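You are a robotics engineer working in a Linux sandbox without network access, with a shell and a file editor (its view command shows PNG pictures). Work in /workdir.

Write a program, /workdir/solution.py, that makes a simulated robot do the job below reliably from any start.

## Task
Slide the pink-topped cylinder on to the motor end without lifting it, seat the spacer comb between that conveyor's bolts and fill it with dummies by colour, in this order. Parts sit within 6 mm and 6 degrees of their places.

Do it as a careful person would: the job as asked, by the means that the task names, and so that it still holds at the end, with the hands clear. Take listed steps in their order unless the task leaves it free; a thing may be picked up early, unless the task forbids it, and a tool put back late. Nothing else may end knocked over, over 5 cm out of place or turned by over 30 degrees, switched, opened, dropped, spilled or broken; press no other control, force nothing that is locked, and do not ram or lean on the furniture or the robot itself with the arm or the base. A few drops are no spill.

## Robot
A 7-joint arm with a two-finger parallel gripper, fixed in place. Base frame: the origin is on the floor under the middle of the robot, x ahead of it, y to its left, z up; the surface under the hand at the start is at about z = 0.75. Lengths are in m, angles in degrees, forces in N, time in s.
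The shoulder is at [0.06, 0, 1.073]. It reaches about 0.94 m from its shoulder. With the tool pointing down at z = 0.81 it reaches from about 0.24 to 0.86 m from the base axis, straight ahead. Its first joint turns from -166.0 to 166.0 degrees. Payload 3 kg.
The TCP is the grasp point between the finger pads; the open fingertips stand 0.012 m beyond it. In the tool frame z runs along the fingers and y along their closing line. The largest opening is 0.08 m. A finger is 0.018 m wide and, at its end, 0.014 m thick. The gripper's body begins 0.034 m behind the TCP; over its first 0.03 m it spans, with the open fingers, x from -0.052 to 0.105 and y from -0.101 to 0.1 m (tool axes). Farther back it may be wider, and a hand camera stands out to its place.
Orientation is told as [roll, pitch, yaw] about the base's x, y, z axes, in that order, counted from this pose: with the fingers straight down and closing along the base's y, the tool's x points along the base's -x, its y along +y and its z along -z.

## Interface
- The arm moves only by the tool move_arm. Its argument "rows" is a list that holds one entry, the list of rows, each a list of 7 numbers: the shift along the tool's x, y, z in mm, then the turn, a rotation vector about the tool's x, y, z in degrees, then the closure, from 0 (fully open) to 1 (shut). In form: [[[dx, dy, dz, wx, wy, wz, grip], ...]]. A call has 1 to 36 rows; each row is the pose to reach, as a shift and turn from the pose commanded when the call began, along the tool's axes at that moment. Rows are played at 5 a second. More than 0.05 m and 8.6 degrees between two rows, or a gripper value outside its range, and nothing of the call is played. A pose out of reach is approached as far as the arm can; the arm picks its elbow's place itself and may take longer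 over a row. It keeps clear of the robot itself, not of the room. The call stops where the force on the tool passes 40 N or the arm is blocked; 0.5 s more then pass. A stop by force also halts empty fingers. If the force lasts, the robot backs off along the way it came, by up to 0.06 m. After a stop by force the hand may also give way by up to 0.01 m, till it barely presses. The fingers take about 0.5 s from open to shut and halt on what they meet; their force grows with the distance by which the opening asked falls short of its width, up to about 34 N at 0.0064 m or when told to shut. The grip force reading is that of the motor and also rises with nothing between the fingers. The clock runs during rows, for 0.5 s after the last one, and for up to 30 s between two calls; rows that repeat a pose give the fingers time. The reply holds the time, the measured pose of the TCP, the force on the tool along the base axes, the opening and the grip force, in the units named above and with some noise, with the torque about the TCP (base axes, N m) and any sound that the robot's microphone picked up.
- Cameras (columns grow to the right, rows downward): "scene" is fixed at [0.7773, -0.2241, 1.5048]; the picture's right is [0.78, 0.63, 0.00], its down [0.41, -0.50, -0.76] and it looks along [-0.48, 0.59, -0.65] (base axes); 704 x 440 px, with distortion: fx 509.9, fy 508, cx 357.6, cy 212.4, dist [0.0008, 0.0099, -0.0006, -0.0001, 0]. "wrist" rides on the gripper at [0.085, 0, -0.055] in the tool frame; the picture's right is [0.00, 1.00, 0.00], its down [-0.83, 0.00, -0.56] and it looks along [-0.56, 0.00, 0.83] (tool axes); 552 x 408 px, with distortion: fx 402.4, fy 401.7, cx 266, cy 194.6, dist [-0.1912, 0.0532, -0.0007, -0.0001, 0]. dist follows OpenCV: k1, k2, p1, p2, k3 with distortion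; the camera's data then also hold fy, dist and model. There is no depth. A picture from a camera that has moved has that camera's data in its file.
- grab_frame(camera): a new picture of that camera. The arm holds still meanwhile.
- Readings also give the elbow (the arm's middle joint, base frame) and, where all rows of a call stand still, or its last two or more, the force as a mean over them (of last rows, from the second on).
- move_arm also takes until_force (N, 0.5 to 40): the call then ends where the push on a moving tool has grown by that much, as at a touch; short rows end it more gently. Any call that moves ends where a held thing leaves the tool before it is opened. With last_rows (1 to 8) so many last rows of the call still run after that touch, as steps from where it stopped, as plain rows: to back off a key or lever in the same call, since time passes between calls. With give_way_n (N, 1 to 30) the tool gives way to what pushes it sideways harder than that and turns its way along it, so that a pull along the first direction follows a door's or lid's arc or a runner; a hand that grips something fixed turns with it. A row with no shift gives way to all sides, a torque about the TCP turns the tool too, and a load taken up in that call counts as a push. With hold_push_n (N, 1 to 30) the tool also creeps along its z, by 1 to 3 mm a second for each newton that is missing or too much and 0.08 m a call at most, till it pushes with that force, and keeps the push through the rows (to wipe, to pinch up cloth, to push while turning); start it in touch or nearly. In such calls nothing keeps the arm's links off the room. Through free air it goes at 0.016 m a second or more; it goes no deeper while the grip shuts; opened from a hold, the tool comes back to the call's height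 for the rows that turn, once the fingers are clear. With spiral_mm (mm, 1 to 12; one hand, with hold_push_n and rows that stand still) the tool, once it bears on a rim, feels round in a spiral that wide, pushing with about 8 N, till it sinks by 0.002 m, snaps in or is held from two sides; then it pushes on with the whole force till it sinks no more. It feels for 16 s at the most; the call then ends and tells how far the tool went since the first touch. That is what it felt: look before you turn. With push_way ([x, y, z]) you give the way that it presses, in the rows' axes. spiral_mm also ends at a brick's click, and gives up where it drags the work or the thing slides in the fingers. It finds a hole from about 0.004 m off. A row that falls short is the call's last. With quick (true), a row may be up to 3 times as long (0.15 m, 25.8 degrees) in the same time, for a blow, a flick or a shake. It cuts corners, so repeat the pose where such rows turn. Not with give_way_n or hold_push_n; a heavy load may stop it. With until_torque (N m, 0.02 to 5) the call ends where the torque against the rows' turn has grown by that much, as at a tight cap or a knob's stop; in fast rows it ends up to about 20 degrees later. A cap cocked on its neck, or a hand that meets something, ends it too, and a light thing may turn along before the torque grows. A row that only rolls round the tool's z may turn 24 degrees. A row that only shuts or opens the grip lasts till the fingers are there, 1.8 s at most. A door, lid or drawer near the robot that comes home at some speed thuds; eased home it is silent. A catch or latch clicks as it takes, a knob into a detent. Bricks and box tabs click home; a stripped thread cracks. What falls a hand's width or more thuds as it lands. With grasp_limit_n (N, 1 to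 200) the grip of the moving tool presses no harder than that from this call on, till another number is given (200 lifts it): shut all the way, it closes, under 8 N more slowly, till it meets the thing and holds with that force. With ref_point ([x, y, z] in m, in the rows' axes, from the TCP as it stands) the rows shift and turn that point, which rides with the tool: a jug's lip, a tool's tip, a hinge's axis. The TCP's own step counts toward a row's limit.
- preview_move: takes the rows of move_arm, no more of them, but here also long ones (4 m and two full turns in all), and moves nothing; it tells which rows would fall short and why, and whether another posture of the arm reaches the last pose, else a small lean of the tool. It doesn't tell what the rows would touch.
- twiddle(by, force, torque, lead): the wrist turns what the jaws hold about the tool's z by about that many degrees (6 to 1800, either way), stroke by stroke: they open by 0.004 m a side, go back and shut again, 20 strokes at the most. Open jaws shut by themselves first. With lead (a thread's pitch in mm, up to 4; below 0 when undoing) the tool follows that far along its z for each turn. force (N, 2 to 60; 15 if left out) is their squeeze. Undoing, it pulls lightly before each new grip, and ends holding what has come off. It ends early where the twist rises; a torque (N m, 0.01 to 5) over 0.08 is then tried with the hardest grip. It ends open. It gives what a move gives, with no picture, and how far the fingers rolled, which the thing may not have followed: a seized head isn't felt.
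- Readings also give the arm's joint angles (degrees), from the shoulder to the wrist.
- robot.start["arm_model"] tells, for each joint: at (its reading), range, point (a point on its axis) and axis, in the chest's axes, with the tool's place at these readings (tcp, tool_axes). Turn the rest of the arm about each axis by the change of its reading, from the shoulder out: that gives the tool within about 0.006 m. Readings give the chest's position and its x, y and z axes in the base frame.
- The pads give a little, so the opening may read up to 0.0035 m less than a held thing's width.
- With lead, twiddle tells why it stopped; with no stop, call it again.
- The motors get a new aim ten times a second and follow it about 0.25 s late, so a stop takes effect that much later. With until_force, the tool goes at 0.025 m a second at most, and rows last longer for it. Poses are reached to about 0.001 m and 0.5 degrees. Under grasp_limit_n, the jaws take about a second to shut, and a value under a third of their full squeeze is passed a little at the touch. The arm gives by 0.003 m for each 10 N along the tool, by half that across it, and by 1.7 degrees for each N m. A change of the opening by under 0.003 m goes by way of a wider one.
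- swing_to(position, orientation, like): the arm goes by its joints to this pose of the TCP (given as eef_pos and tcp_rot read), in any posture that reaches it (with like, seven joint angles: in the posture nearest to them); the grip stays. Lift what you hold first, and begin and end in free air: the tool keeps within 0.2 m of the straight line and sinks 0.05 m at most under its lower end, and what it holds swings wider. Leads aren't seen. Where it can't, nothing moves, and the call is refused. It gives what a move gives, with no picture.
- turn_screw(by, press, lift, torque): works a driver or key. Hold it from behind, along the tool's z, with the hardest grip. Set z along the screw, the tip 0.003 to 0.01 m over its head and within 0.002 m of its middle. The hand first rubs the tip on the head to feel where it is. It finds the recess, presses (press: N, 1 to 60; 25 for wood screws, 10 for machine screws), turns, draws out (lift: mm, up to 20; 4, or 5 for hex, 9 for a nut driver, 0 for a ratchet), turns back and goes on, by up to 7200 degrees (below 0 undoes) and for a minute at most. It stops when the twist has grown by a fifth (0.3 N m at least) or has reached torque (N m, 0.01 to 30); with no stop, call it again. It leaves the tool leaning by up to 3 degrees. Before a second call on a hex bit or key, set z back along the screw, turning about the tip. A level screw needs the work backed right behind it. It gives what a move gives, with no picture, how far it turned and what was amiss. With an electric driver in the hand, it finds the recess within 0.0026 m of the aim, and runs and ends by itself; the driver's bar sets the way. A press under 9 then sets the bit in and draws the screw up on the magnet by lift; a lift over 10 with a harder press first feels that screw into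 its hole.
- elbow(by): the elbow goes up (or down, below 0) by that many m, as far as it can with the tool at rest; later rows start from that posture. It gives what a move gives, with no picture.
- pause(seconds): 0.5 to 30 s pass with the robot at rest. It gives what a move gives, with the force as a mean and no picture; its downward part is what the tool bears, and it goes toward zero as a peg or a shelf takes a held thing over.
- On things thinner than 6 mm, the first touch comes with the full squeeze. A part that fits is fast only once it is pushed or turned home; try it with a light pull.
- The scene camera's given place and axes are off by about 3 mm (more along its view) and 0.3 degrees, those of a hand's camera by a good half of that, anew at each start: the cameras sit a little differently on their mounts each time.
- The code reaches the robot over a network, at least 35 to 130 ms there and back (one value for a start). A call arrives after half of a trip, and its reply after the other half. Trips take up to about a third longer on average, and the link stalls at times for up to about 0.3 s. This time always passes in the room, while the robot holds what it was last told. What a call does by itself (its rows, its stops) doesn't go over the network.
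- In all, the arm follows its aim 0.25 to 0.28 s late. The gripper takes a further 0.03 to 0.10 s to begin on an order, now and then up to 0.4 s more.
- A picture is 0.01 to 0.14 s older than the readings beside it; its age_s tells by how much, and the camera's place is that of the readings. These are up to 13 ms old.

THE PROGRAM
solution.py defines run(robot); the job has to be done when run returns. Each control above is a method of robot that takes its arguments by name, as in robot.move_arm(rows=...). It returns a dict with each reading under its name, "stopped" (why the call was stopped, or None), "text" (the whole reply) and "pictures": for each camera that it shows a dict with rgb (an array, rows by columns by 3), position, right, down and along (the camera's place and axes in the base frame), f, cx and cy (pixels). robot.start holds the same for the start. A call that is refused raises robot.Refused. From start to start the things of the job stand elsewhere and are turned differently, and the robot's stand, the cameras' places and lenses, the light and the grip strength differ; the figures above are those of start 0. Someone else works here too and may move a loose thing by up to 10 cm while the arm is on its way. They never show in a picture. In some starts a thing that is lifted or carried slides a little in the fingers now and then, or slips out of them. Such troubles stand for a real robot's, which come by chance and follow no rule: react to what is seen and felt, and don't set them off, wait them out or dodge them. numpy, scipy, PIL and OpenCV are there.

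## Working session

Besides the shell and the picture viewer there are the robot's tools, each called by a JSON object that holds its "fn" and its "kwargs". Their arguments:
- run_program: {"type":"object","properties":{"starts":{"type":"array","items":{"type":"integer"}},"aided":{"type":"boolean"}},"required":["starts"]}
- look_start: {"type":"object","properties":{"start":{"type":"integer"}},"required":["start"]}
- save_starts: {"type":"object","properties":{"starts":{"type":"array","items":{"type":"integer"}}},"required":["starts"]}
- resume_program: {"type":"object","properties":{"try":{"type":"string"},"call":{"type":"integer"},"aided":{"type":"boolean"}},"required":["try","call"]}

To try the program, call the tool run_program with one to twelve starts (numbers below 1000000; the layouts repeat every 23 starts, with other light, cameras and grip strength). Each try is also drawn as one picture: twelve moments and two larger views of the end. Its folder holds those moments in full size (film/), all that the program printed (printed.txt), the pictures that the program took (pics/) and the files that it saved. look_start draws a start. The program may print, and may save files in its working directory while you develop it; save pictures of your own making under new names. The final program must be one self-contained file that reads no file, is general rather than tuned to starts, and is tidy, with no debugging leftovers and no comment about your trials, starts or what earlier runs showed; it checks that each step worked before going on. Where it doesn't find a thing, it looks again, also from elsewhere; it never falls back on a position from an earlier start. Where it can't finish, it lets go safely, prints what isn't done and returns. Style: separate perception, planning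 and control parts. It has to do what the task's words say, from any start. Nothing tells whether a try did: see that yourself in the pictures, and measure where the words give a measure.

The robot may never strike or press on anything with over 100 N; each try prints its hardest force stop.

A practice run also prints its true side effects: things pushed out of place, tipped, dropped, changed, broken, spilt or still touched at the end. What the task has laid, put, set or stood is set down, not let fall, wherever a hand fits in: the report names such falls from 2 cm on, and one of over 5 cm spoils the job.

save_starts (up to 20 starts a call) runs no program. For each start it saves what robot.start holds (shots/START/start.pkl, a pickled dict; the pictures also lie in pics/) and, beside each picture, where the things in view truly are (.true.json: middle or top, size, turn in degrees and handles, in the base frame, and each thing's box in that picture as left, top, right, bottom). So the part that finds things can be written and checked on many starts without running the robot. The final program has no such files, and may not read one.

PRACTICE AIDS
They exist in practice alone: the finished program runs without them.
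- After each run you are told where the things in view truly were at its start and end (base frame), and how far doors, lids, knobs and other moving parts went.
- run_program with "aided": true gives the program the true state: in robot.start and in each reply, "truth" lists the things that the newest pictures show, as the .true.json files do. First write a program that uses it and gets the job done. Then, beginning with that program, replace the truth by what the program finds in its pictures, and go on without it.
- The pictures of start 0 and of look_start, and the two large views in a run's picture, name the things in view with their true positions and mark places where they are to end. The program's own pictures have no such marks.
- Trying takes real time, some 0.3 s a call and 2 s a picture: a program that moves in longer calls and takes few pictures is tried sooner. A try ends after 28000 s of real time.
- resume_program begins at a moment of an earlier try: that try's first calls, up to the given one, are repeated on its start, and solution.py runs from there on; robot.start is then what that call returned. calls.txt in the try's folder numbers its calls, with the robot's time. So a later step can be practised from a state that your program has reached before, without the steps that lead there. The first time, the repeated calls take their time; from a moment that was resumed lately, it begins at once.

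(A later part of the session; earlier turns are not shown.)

View /tmp/a.png

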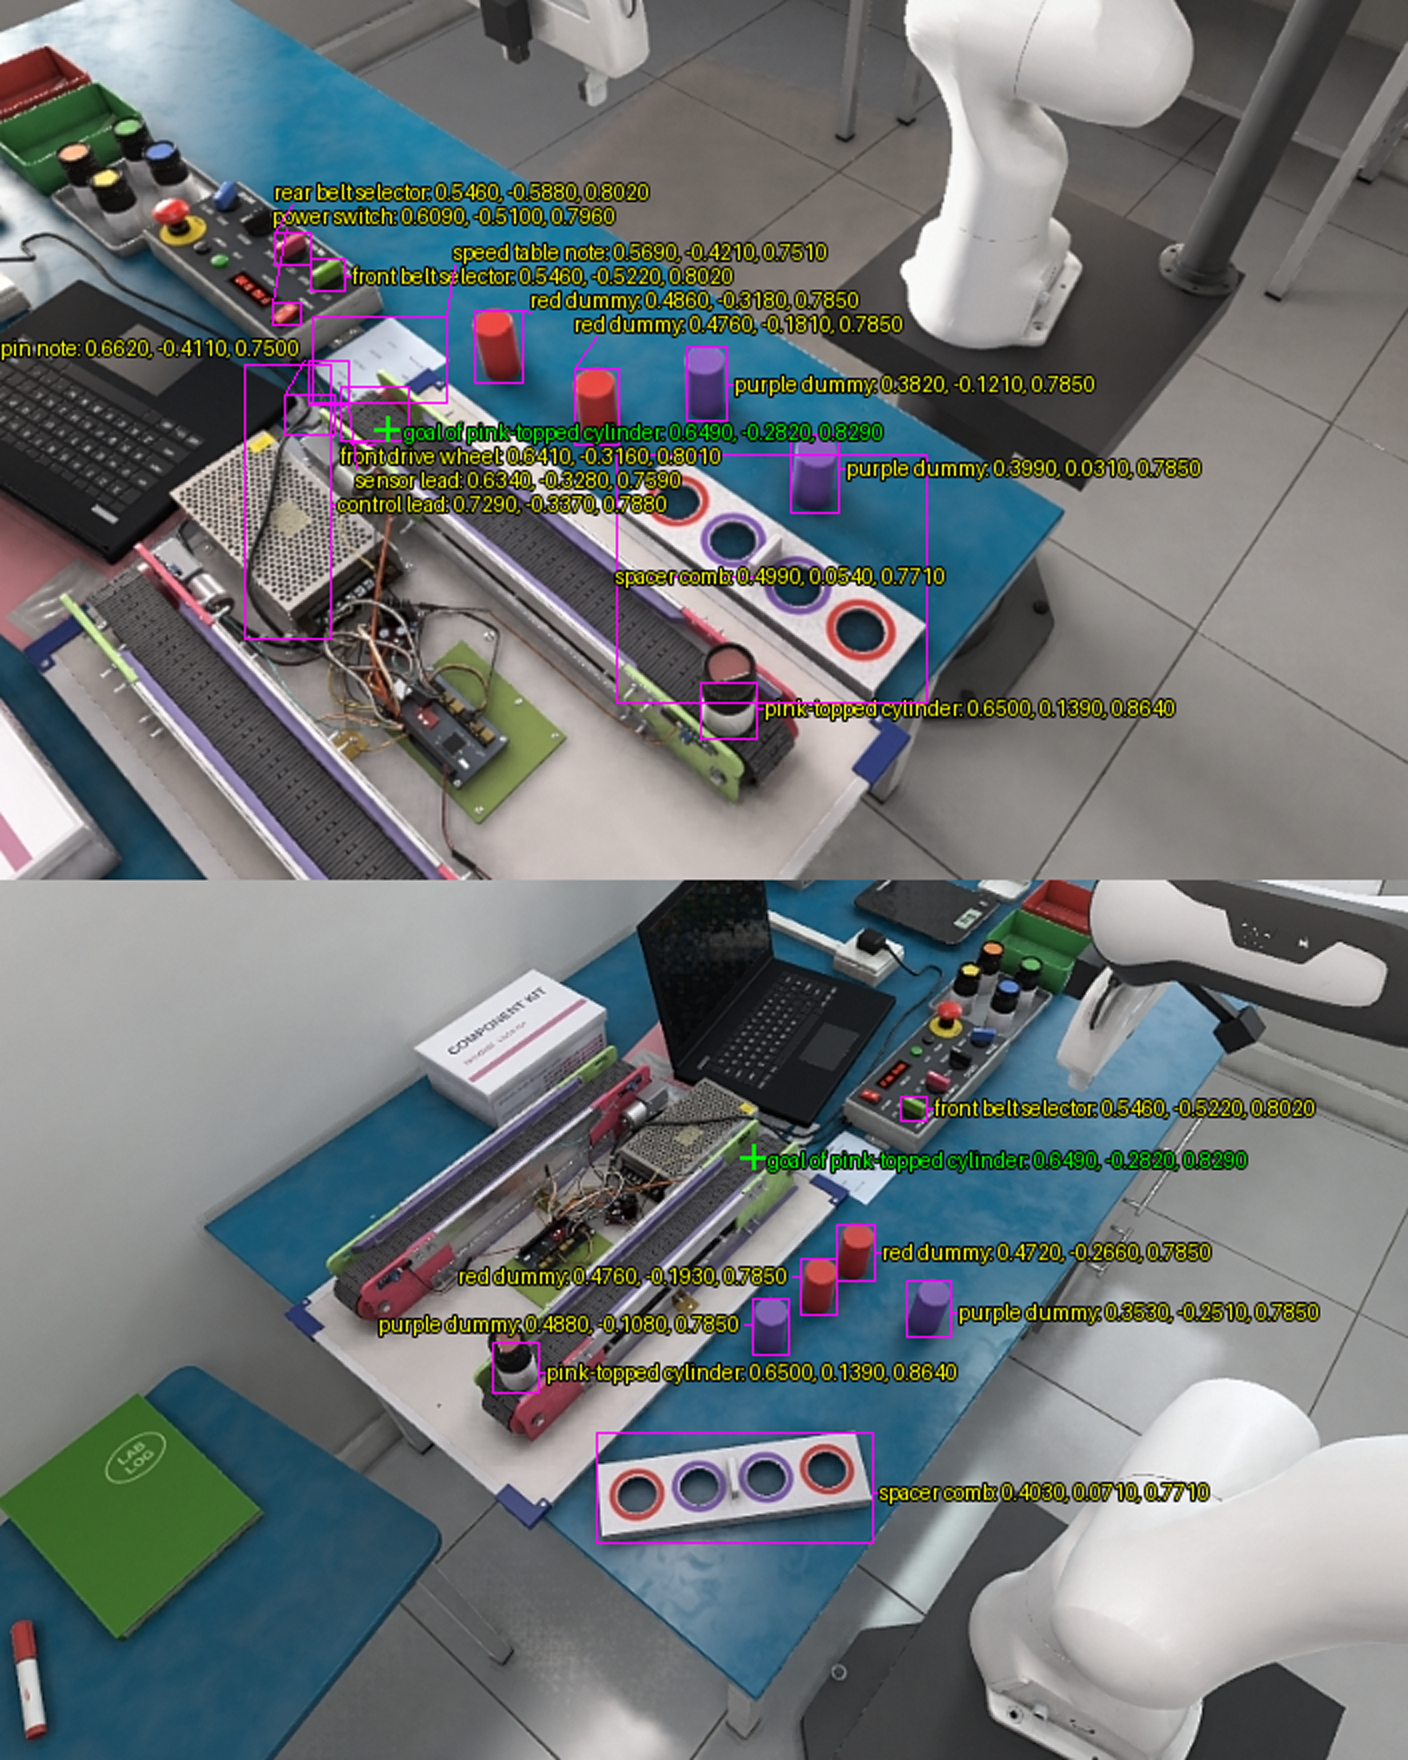

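```bash
mkdir -p /workdir/dev; cd /workdir; cat > dev/base.py <<'E'
import numpy as np, cv2
from scipy.spatial.transform import Rotation as Rot
R0=np.diag([-1.,1,-1])
def rot(roll=0,pitch=0,yaw=0): return Rot.from_euler('xyz',[roll,pitch,yaw],degrees=True).as_matrix()@R0
class Arm:
    def __init__(s,robot):
        s.r=robot; s.last=robot.start; s.sync(); s.g=0.
    def sync(s):
        s.p=np.array(s.last['eef_pos'],float); s.R=rot(*s.last['tcp_rot'])
    def go(s,p,R=None,g=None,step=0.04,turn=8,hold=0,**kw):
        p=np.array(p,float); R=s.R if R is None else R; g=s.g if g is None else g
        d=s.R.T@(p-s.p); w=np.degrees(Rot.from_matrix(s.R.T@R).as_rotvec())
        n=int(max(1,np.ceil(np.linalg.norm(d)/step),np.ceil(np.linalg.norm(w)/turn)))
        rows=[[*(d*1000*k/n),*(w*k/n),g] for k in range(1,n+1)]
        rows+= [rows[-1]]*hold
        s.last=s.r.move_arm(rows=[[[float(v) for v in r] for r in rows]],**kw); s.g=g
        if s.last['stopped']: print('STOP',s.last['stopped']); s.sync()
        else: s.p=p; s.R=R
        print('go',p.round(4),'->',s.last['eef_pos'],s.last['tcp_rot'],s.last['contact_force'],s.last['wrist_torque'],s.last['grip_width'],s.last['joint angles'],s.last['time'],list(s.last['pictures']))
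        return s.last
E
cat dev/base.py > solution.py; cat >> solution.py <<'E'
def run(robot):
    a=Arm(robot)
    def v(p,R):
        a.go(p,R,hold=2); r=robot.grab_frame(camera='wrist')
        return r
    for y in (-0.3,-0.2,-0.07,0.06,0.15):
        r=v([0.58,y,0.98],rot())
    print(r['text']); print(a.last['text']); print(r.keys())
    for y in (0.08,-0.07,-0.22):
        v([0.60,y,0.90],rot())
    a.go([0.62,-0.22,1.0])
    for y in (-0.3,-0.22,-0.07,0.08,0.15):
        v([0.69,y,0.95],rot(0,34,0))
    v([0.54,0.054,0.95],rot(0,34,0))
    v([0.45,0.054,0.90],rot())
    v([0.5,0.10,0.90],rot(0,0,-90))
    v([0.5,0.22,0.86],rot(0,0,-90))
    v([0.5,0.26,0.86],rot(0,-20,-90))
    a.go([0.55,0.2,1.0],rot(0,0,-90))
    for y in (0.2,0.1,-0.05,-0.2):
        v([0.65,y,0.96],rot(0,0,-90))
    a.go([0.65,-0.2,1.0],rot())
    for y in (-0.36,-0.25,0.0):
        v([0.65,y,0.96],rot(0,0,90))
E
```

```text
(no output)
```

{"fn": "run_program", "kwargs": {"starts": [7], "aided": true}}

```text
start 7: the program ran to its end; ended at 56 s after 53 calls; force stops 0; side effects: none; picture: runs/005_start7/film.png
truly, at the start (base frame, m): pink-topped cylinder middle [0.65, 0.139, 0.864], turned -90.0 degrees; spacer comb middle [0.499, 0.054, 0.771], turned -89.0 degrees; red dummy middle [0.476, -0.181, 0.785], turned 119.0 degrees; purple dummy middle [0.382, -0.121, 0.785], turned -144.0 degrees; purple dummy middle [0.399, 0.031, 0.785], turned 162.0 degrees; red dummy middle [0.486, -0.318, 0.785], turned 118.0 degrees; front drive wheel middle [0.641, -0.316, 0.801], turned to 0.0 degrees (shut 0.0, open 360.0); front belt selector middle [0.546, -0.522, 0.802], turned to 0.0 degrees (shut -45.0, open 45.0); speed table note middle [0.569,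 -0.421, 0.751], its own corners [[0.517, -0.371, 0.75], [0.516, -0.471, 0.75], [0.621, -0.471, 0.75], [0.622, -0.371, 0.75]], 100% lying open; sensor lead middle [0.634, -0.328, 0.759]; power switch middle [0.609, -0.51, 0.796], turned to 11.0 degrees (shut -11.0, open 11.0); rear belt selector middle [0.546, -0.588, 0.802], turned to 0.0 degrees (shut -45.0, open 45.0); pin note middle [0.662, -0.411, 0.75], its own corners [[0.638, -0.369, 0.75], [0.655, -0.458, 0.75], [0.686, -0.452, 0.75], [0.668, -0.363, 0.75]], 100% lying open; control lead middle [0.729, -0.337, 0.788]
truly, at the end (base frame, m): pink-topped cylinder middle [0.65, 0.139, 0.864], turned -90.0 degrees; spacer comb middle [0.499, 0.054, 0.771], turned -89.0 degrees; purple dummy middle [0.382, -0.121, 0.785], turned -144.0 degrees; purple dummy middle [0.399, 0.031, 0.785], turned 162.0 degrees; red dummy middle [0.486, -0.318, 0.785], turned 118.0 degrees; pink-spot cap middle [0.65, 0.139, 0.896], turned -90.0 degrees; front idler wheel middle [0.641, 0.159, 0.801], turned to 0.0 degrees (shut 0.0, open 360.0); rear idler wheel middle [0.893, 0.168, 0.801], turned to 0.0 degrees (shut 0.0, open 360.0); front drive wheel middle [0.641, -0.316, 0.801], turned to 0.0 degrees (shut 0.0, open 360.0); sensor lead middle [0.634, -0.328, 0.759]; control lead middle [0.729, -0.337, 0.788]; rear drive wheel middle [0.893, -0.304, 0.801], turned to 0.0 degrees (shut 0.0, open 360.0)
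truly, parts that move: front drive wheel turns from 0 (shut) to 360 (open) degrees: 0 at the start, 0 to 0 on the way, 0 at the end; front belt selector turns from -45 (shut) to 45 (open) degrees: 0 at the start, 0 to 0 on the way, 0 at the end; power switch turns from -11 (shut) to 11 (open) degrees: 11 at the start, 11 to 11 on the way, 11 at the end; rear belt selector turns from -45 (shut) to 45 (open) degrees: 0 at the start, 0 to 0 on the way, 0 at the end; rear drive wheel turns from 0 (shut) to 360 (open) degrees: 0 at the start, 0 to 0 on the way, 0 at the end; front idler wheel turns from 0 (shut) to 360 (open) degrees: 0 at the start, 0 to 0 on the way, 0 at the end; rear idler wheel turns from 0 (shut) to 360 (open) degrees: 0 at the start, 0 to 0 on the way, 0 at the end
22.4, 45.7, -24.2, 68.7, 17.2, 100.8, -1.8] 23.6 []
go [0.69 0.15 0.95] -> [0.6845, 0.1553, 0.9538] [-0.1, 31.6, 0.2] [-0.7, -0.3, -0.3] [0.04, 0.0, -0.01] 0.08 [24.9, 48.2, -21.4, 63.6, 19.1, 102.5, 4.4] 25.1 []
go [0.54  0.054 0.95 ] -> [0.5332, 0.0615, 0.9468] [0.0, 31.6, 0.2] [-0.3, -0.4, 0.2] [0.05, 0.02, -0.01] 0.08 [33.5, 17.6, -29.1, 114.7, 10.1, 81.9, -1.4] 27.1 []
go [0.45  0.054 0.9  ] -> [0.446, 0.06, 0.8937] [0.0, -2.7, -0.2] [-0.2, -0.3, -0.6] [0.02, -0.01, 0.0] 0.08 [35.0, -8.3, -28.0, 159.4, -9.8, 25.6, 16.1] 29.2 []
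go [0.5 0.1 0.9] -> [0.4961, 0.1063, 0.8954] [2.7, 0.0, -90.1] [0.0, 0.6, -1.0] [-0.01, -0.01, -0.02] 0.08 [32.4, 0.7, -18.6, 149.0, -0.9, 27.7, 104.7] 32.7 []
go [0.5  0.22 0.86] -> [0.4985, 0.2269, 0.8547] [2.7, 0.0, -90.0] [-0.5, -0.5, 0.7] [-0.02, -0.02, 0.0] 0.08 [44.2, 13.3, -15.8, 140.4, 5.4, 24.6, 114.1] 34.6 []
go [0.5  0.26 0.86] -> [0.4978, 0.267, 0.8554] [3.0, -19.8, -90.8] [0.2, -0.1, -0.1] [0.02, 0.01, 0.01] 0.08 [91.1, 32.5, -54.7, 127.9, 12.9, 43.6, 118.6] 36.4 []
go [0.55 0.2  1.  ] -> [0.5418, 0.2075, 0.9974] [2.5, 0.1, -89.9] [-1.4, 0.0, -0.4] [0.04, -0.02, 0.0] 0.08 [111.6, 14.2, -89.6, 130.0, 17.8, 48.9, 100.6] 38.1 []
go [0.65 0.2  0.96] -> [0.6437, 0.2068, 0.9618] [2.5, -0.1, -90.0] [-0.5, -0.6, -0.6] [-0.03, 0.01, 0.01] 0.08 [73.5, 32.6, -59.9, 110.3, 33.7, 54.4, 88.1] 39.7 []
go [0.65 0.1  0.96] -> [0.6444, 0.1067, 0.9615] [2.5, -0.1, -90.0] [0.4, 0.9, -0.5] [0.0, 0.03, -0.03] 0.08 [68.6, 28.2, -62.4, 116.4, 31.6, 51.5, 79.5] 41.4 []
go [ 0.65 -0.05  0.96] -> [0.6439, -0.0432, 0.9614] [2.5, -0.1, -90.0] [0.3, 0.4, 0.8] [0.03, -0.03, 0.02] 0.08 [56.2, 27.5, -64.3, 118.3, 32.5, 51.1, 64.0] 43.3 []
go [ 0.65 -0.2   0.96] -> [0.644, -0.1939, 0.9615] [2.5, -0.1, -90.0] [-0.3, -1.0, 0.9] [-0.04, -0.02, 0.01] 0.08 [36.4, 32.4, -60.8, 111.1, 35.8, 54.8, 48.5] 45.2 []
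go [ 0.65 -0.2   1.  ] -> [0.6418, -0.1938, 1.0017] [0.0, -2.6, 0.1] [0.4, -0.2, 0.6] [-0.06, -0.01, 0.0] 0.08 [25.9, 20.1, -48.1, 111.0, 19.5, 54.4, -31.5] 48.3 []
go [ 0.65 -0.36  0.96] -> [0.6433, -0.3536, 0.9621] [-2.5, -0.1, 89.9] [-0.1, -0.3, -0.2] [0.01, 0.0, 0.02] 0.08 [-6.6, 31.7, -29.5, 95.2, 20.0, 56.1, -133.2] 51.7 []
go [ 0.65 -0.25  0.96] -> [0.6434, -0.2436, 0.9619] [-2.5, -0.1, 89.9] [-0.4, 1.0, 0.6] [0.01, 0.0, 0.03] 0.08 [5.3, 22.9, -30.6, 108.5, 16.3, 50.4, -123.3] 53.4 []
go [0.65 0.   0.96] -> [0.6427, 0.0065, 0.9615] [-2.5, -0.1, 89.9] [0.0, -1.0, 0.0] [0.0, 0.0, 0.01] 0.08 [25.8, 13.6, -25.8, 120.3, 8.4, 45.2, -95.0] 55.9 []
```

```bash
cd /workdir/runs/005_start7; head -c 6000 printed.txt; ls . pics; head -30 calls.txt | cut -c1-250
```

```text
go [ 0.58 -0.3   0.98] -> [0.5805, -0.3001, 0.9802] [0.0, 0.0, 0.0] [-0.2, 0.3, 0.0] [-0.01, -0.01, 0.02] 0.08 [13.2, 20.5, -46.3, 112.9, 18.2, 54.1, -42.2] 2.2 []
go [ 0.58 -0.2   0.98] -> [0.58, -0.199, 0.9793] [0.0, 0.0, 0.0] [-0.5, -0.5, -0.2] [-0.03, -0.02, 0.0] 0.08 [23.8, 11.0, -45.8, 122.9, 10.3, 49.8, -28.2] 3.9 []
go [ 0.58 -0.07  0.98] -> [0.5806, -0.0695, 0.98] [0.0, 0.0, 0.0] [0.5, 0.1, 0.4] [0.04, 0.03, -0.03] 0.08 [32.5, 3.7, -40.3, 129.5, 3.2, 47.7, -9.9] 5.7 []
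go [0.58 0.06 0.98] -> [0.5804, 0.0603, 0.9793] [0.0, 0.0, 0.0] [0.4, -0.5, -0.5] [0.03, 0.01, 0.01] 0.08 [38.7, 3.1, -32.3, 129.8, 2.3, 47.5, 5.0] 7.6 []
go [0.58 0.15 0.98] -> [0.5812, 0.15, 0.9796] [0.0, 0.0, 0.0] [0.7, 0.0, -0.3] [0.0, 0.03, 0.01] 0.08 [49.5, 6.6, -33.9, 126.1, 4.9, 48.6, 12.6] 9.3 []
taken
time: 9.3
eef_pos: [0.5812, 0.15, 0.9796]
tcp_rot: [0.0, 0.0, 0.0]
contact_force: [0.7, 0.0, -0.3]
mean force: [0.03, 0.38, -0.07]
wrist_torque: [0.0, 0.03, 0.01]
grip_width: 0.08
grasp_force: 0.0
joint angles: [49.5, 6.6, -33.9, 126.1, 4.9, 48.6, 12.6]
elbow: [0.1615, 0.0467, 1.3784]
joints allow a turn about the tool's z of: [140.0, -220.0]
chest position: [0.0001, -0.0, 1.073]
chest axes: [[1.0, 0.0, 0.0], [0.0, 1.0, 0.0], [0.0, 0.0, 1.0]]
dict_keys(['stopped', 'text', 'taken', 'truth', 'pictures'])
go [0.6  0.08 0.9 ] -> [0.6001, 0.0805, 0.9] [0.0, 0.0, 0.0] [0.0, 0.8, -0.8] [-0.01, -0.02, 0.02] 0.08 [41.3, 16.8, -32.7, 127.6, 14.4, 39.0, -1.6] 11.0 []
go [ 0.6  -0.07  0.9 ] -> [0.5998, -0.0709, 0.8987] [0.0, 0.0, 0.0] [-0.3, 0.1, 0.6] [-0.02, -0.03, -0.01] 0.08 [28.0, 17.3, -35.3, 127.9, 15.9, 38.9, -18.5] 12.9 []
go [ 0.6  -0.22  0.9 ] -> [0.6005, -0.2197, 0.8999] [0.0, 0.0, 0.0] [0.5, -0.1, -0.3] [0.01, 0.02, 0.02] 0.08 [13.9, 24.1, -37.0, 119.2, 21.1, 43.1, -36.3] 14.8 []
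go [ 0.62 -0.22  1.  ] -> [0.6211, -0.219, 1.0006] [0.0, 0.0, 0.0] [0.8, 0.4, -0.7] [-0.02, 0.02, -0.02] 0.08 [16.1, 17.0, -40.0, 111.7, 13.1, 55.8, -30.2] 16.2 []
go [ 0.69 -0.3   0.95] -> [0.6846, -0.294, 0.9541] [-0.1, 31.5, 0.2] [-0.4, -0.1, -0.5] [0.01, 0.02, -0.01] 0.08 [-12.1, 69.1, -32.8, 28.2, 15.2, 114.5, -30.1] 18.1 []
go [ 0.69 -0.22  0.95] -> [0.6835, -0.213, 0.9537] [-0.1, 31.6, 0.2] [0.1, -0.1, 0.0] [0.02, 0.01, -0.02] 0.08 [0.7, 53.7, -30.3, 57.6, 11.4, 103.0, -25.5] 19.8 []
go [ 0.69 -0.07  0.95] -> [0.6833, -0.063, 0.9525] [-0.1, 31.6, 0.2] [0.2, 0.5, -0.2] [-0.02, 0.02, -0.01] 0.08 [14.6, 46.1, -29.5, 70.5, 14.1, 99.5, -14.6] 21.7 []
go [0.69 0.08 0.95] -> [0.6845, 0.0858, 0.9544] [-0.1, 31.6, 0.2] [0.1, 0.4, 0.5] [0.03, 0.01, 0.01] 0.08 [22.4, 45.7, -24.2, 68.7, 17.2, 100.8, -1.8] 23.6 []
go [0.69 0.15 0.95] -> [0.6845, 0.1553, 0.9538] [-0.1, 31.6, 0.2] [-0.7, -0.3, -0.3] [0.04, 0.0, -0.01] 0.08 [24.9, 48.2, -21.4, 63.6, 19.1, 102.5, 4.4] 25.1 []
go [0.54  0.054 0.95 ] -> [0.5332, 0.0615, 0.9468] [0.0, 31.6, 0.2] [-0.3, -0.4, 0.2] [0.05, 0.02, -0.01] 0.08 [33.5, 17.6, -29.1, 114.7, 10.1, 81.9, -1.4] 27.1 []
go [0.45  0.054 0.9  ] -> [0.446, 0.06, 0.8937] [0.0, -2.7, -0.2] [-0.2, -0.3, -0.6] [0.02, -0.01, 0.0] 0.08 [35.0, -8.3, -28.0, 159.4, -9.8, 25.6, 16.1] 29.2 []
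go [0.5 0.1 0.9] -> [0.4961, 0.1063, 0.8954] [2.7, 0.0, -90.1] [0.0, 0.6, -1.0] [-0.01, -0.01, -0.02] 0.08 [32.4, 0.7, -18.6, 149.0, -0.9, 27.7, 104.7] 32.7 []
go [0.5  0.22 0.86] -> [0.4985, 0.2269, 0.8547] [2.7, 0.0, -90.0] [-0.5, -0.5, 0.7] [-0.02, -0.02, 0.0] 0.08 [44.2, 13.3, -15.8, 140.4, 5.4, 24.6, 114.1] 34.6 []
go [0.5  0.26 0.86] -> [0.4978, 0.267, 0.8554] [3.0, -19.8, -90.8] [0.2, -0.1, -0.1] [0.02, 0.01, 0.01] 0.08 [91.1, 32.5, -54.7, 127.9, 12.9, 43.6, 118.6] 36.4 []
go [0.55 0.2  1.  ] -> [0.5418, 0.2075, 0.9974] [2.5, 0.1, -89.9] [-1.4, 0.0, -0.4] [0.04, -0.02, 0.0] 0.08 [111.6, 14.2, -89.6, 130.0, 17.8, 48.9, 100.6] 38.1 []
go [0.65 0.2  0.96] -> [0.6437, 0.2068, 0.9618] [2.5, -0.1, -90.0] [-0.5, -0.6, -0.6] [-0.03, 0.01, 0.01] 0.08 [73.5, 32.6, -59.9, 110.3, 33.7, 54.4, 88.1] 39.7 []
go [0.65 0.1  0.96] -> [0.6444, 0.1067, 0.9615] [2.5, -0.1, -90.0] [0.4, 0.9, -0.5] [0.0, 0.03, -0.03] 0.08 [68.6, 28.2, -62.4, 116.4, 31.6, 51.5, 79.5] 41.4 []
go [ 0.65 -0.05  0.96] -> [0.6439, -0.0432, 0.9614] [2.5, -0.1, -90.0] [0.3, 0.4, 0.8] [0.03, -0.03, 0.02] 0.08 [56.2, 27.5, -64.3, 118.3, 32.5, 51.1, 64.0] 43.3 []
go [ 0.65 -0.2   0.96] -> [0.644, -0.1939, 0.9615] [2.5, -0.1, -90.0] [-0.3, -1.0, 0.9] [-0.04, -0.02, 0.01] 0.08 [36.4, 32.4, -60.8, 111.1, 35.8, 54.8, 48.5] 45.2 []
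go [ 0.65 -0.2   1.  ] -> [0.6418, -0.1938, 1.0017] [0.0, -2.6, 0.1] [0.4, -0.2, 0.6] [-0.06, -0.01, 0.0] 0.08 [25.9, 20.1, -48.1, 111.0, 19.5, 54.4, -31.5] 48.3 []
go [ 0.65 -0.36  0.96] -> [0.6433, -0.3536, 0.9621] [-2.5, -0.1, 89.9] [-0.1, -0.3, -0.2] [0.01, 0.0, 0.02] 0.08 [-6.6, 31.7, -29.5, 95.2, 20.0, 56.1, -133.2] 51.7 []
go [ 0.65 -0.25  0.96] -> [0.6434, -0.2436, 0.9619] [-2.5, -0.1, 89.9] [-0.4, 1.0, 0.6] [0.01, 0.0, 0.03] 0.08 [5.3, 22.9, -30.6, 108.5, 16.3, 50.4, -123.3] 53.4 []
go [0.65 0.   0.96] -> [0.6427, 0.0065, 0.9615] [-2.5, -0.1, 89.9] [0.0, -1.0, 0.0] [0.0, 0.0, 0.01] 0.08 [25.8, 13.6, -25.8, 120.3, 8.4, 45.2, -95.0] 55.9 []
.:
calls.txt
film
film.png
pics
printed.txt
solution.py

pics:
000_scene.json
000_scene.png
000_wrist.json
000_wrist.png
002_wrist.json
002_wrist.png
004_wrist.json
004_wrist.png
007_wrist.json
007_wrist.png
009_wrist.json
009_wrist.png
011_wrist.json
011_wrist.png
014_wrist.json
014_wrist.png
016_wrist.json
016_wrist.png
018_wrist.json
018_wrist.png
022_wrist.json
022_wrist.png
024_wrist.json
024_wrist.png
027_wrist.json
027_wrist.png
029_wrist.json
029_wrist.png
031_wrist.json
031_wrist.png
034_wrist.json
034_wrist.png
036_wrist.json
036_wrist.png
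039_wrist.json
039_wrist.png
041_wrist.json
041_wrist.png
043_wrist.json
043_wrist.png
047_wrist.json
047_wrist.png
049_wrist.json
049_wrist.png
052_wrist.json
052_wrist.png
054_wrist.json
054_wrist.png
058_wrist.json
058_wrist.png
061_wrist.json
061_wrist.png
063_wrist.json
063_wrist.png
1 2.2 s move_arm
2 2.3 s grab_frame
3 3.9 s move_arm
4 3.9 s grab_frame
5 5.7 s move_arm
6 5.8 s grab_frame
7 7.6 s move_arm
8 7.7 s grab_frame
9 9.3 s move_arm
10 9.4 s grab_frame
11 11.0 s move_arm
12 11.1 s grab_frame
13 12.9 s move_arm
14 13.0 s grab_frame
15 14.8 s move_arm
16 14.8 s grab_frame
17 16.2 s move_arm
18 18.1 s move_arm
19 18.2 s grab_frame
20 19.8 s move_arm
21 19.9 s grab_frame
22 21.7 s move_arm
23 21.8 s grab_frame
24 23.6 s move_arm
25 23.6 s grab_frame
26 25.1 s move_arm
27 25.1 s grab_frame
28 27.1 s move_arm
29 27.2 s grab_frame
30 29.2 s move_arm
```

```bash
cd /workdir; cat > dev/mont.py <<'E'
import sys,cv2,numpy as np
# usage: mont.py out cols scale files...
out,cols,sc=sys.argv[1],int(sys.argv[2]),float(sys.argv[3])
ims=[]
for f in sys.argv[4:]:
    im=cv2.imread(f); im=cv2.resize(im,None,fx=sc,fy=sc,interpolation=cv2.INTER_CUBIC if sc>1 else cv2.INTER_AREA)
    cv2.putText(im,'/'.join(f.split('/')[-3:]).replace('/pics',''),(4,14),0,0.45,(0,255,255),1); ims.append(im)
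h=max(i.shape[0] for i in ims);w=max(i.shape[1] for i in ims)
ims=[cv2.copyMakeBorder(i,0,h-i.shape[0],0,w-i.shape[1],0) for i in ims]
while len(ims)%cols: ims.append(ims[0]*0)
cv2.imwrite(out,np.vstack([np.hstack(ims[i:i+cols]) for i in range(0,len(ims),cols)]))
E
P=runs/005_start7/pics; python3 dev/mont.py /tmp/a.png 2 1.5 $P/0{02,04,09,11,14,18}_wrist.png;  python3 dev/mont.py /tmp/b.png 2 1.5 $P/0{22,24,27,29,31,34}_wrist.png; python3 dev/mont.py /tmp/c.png 2 1.5 $P/0{36,39,41,43,49,54}_wrist.png
```

```text
(no output)
```

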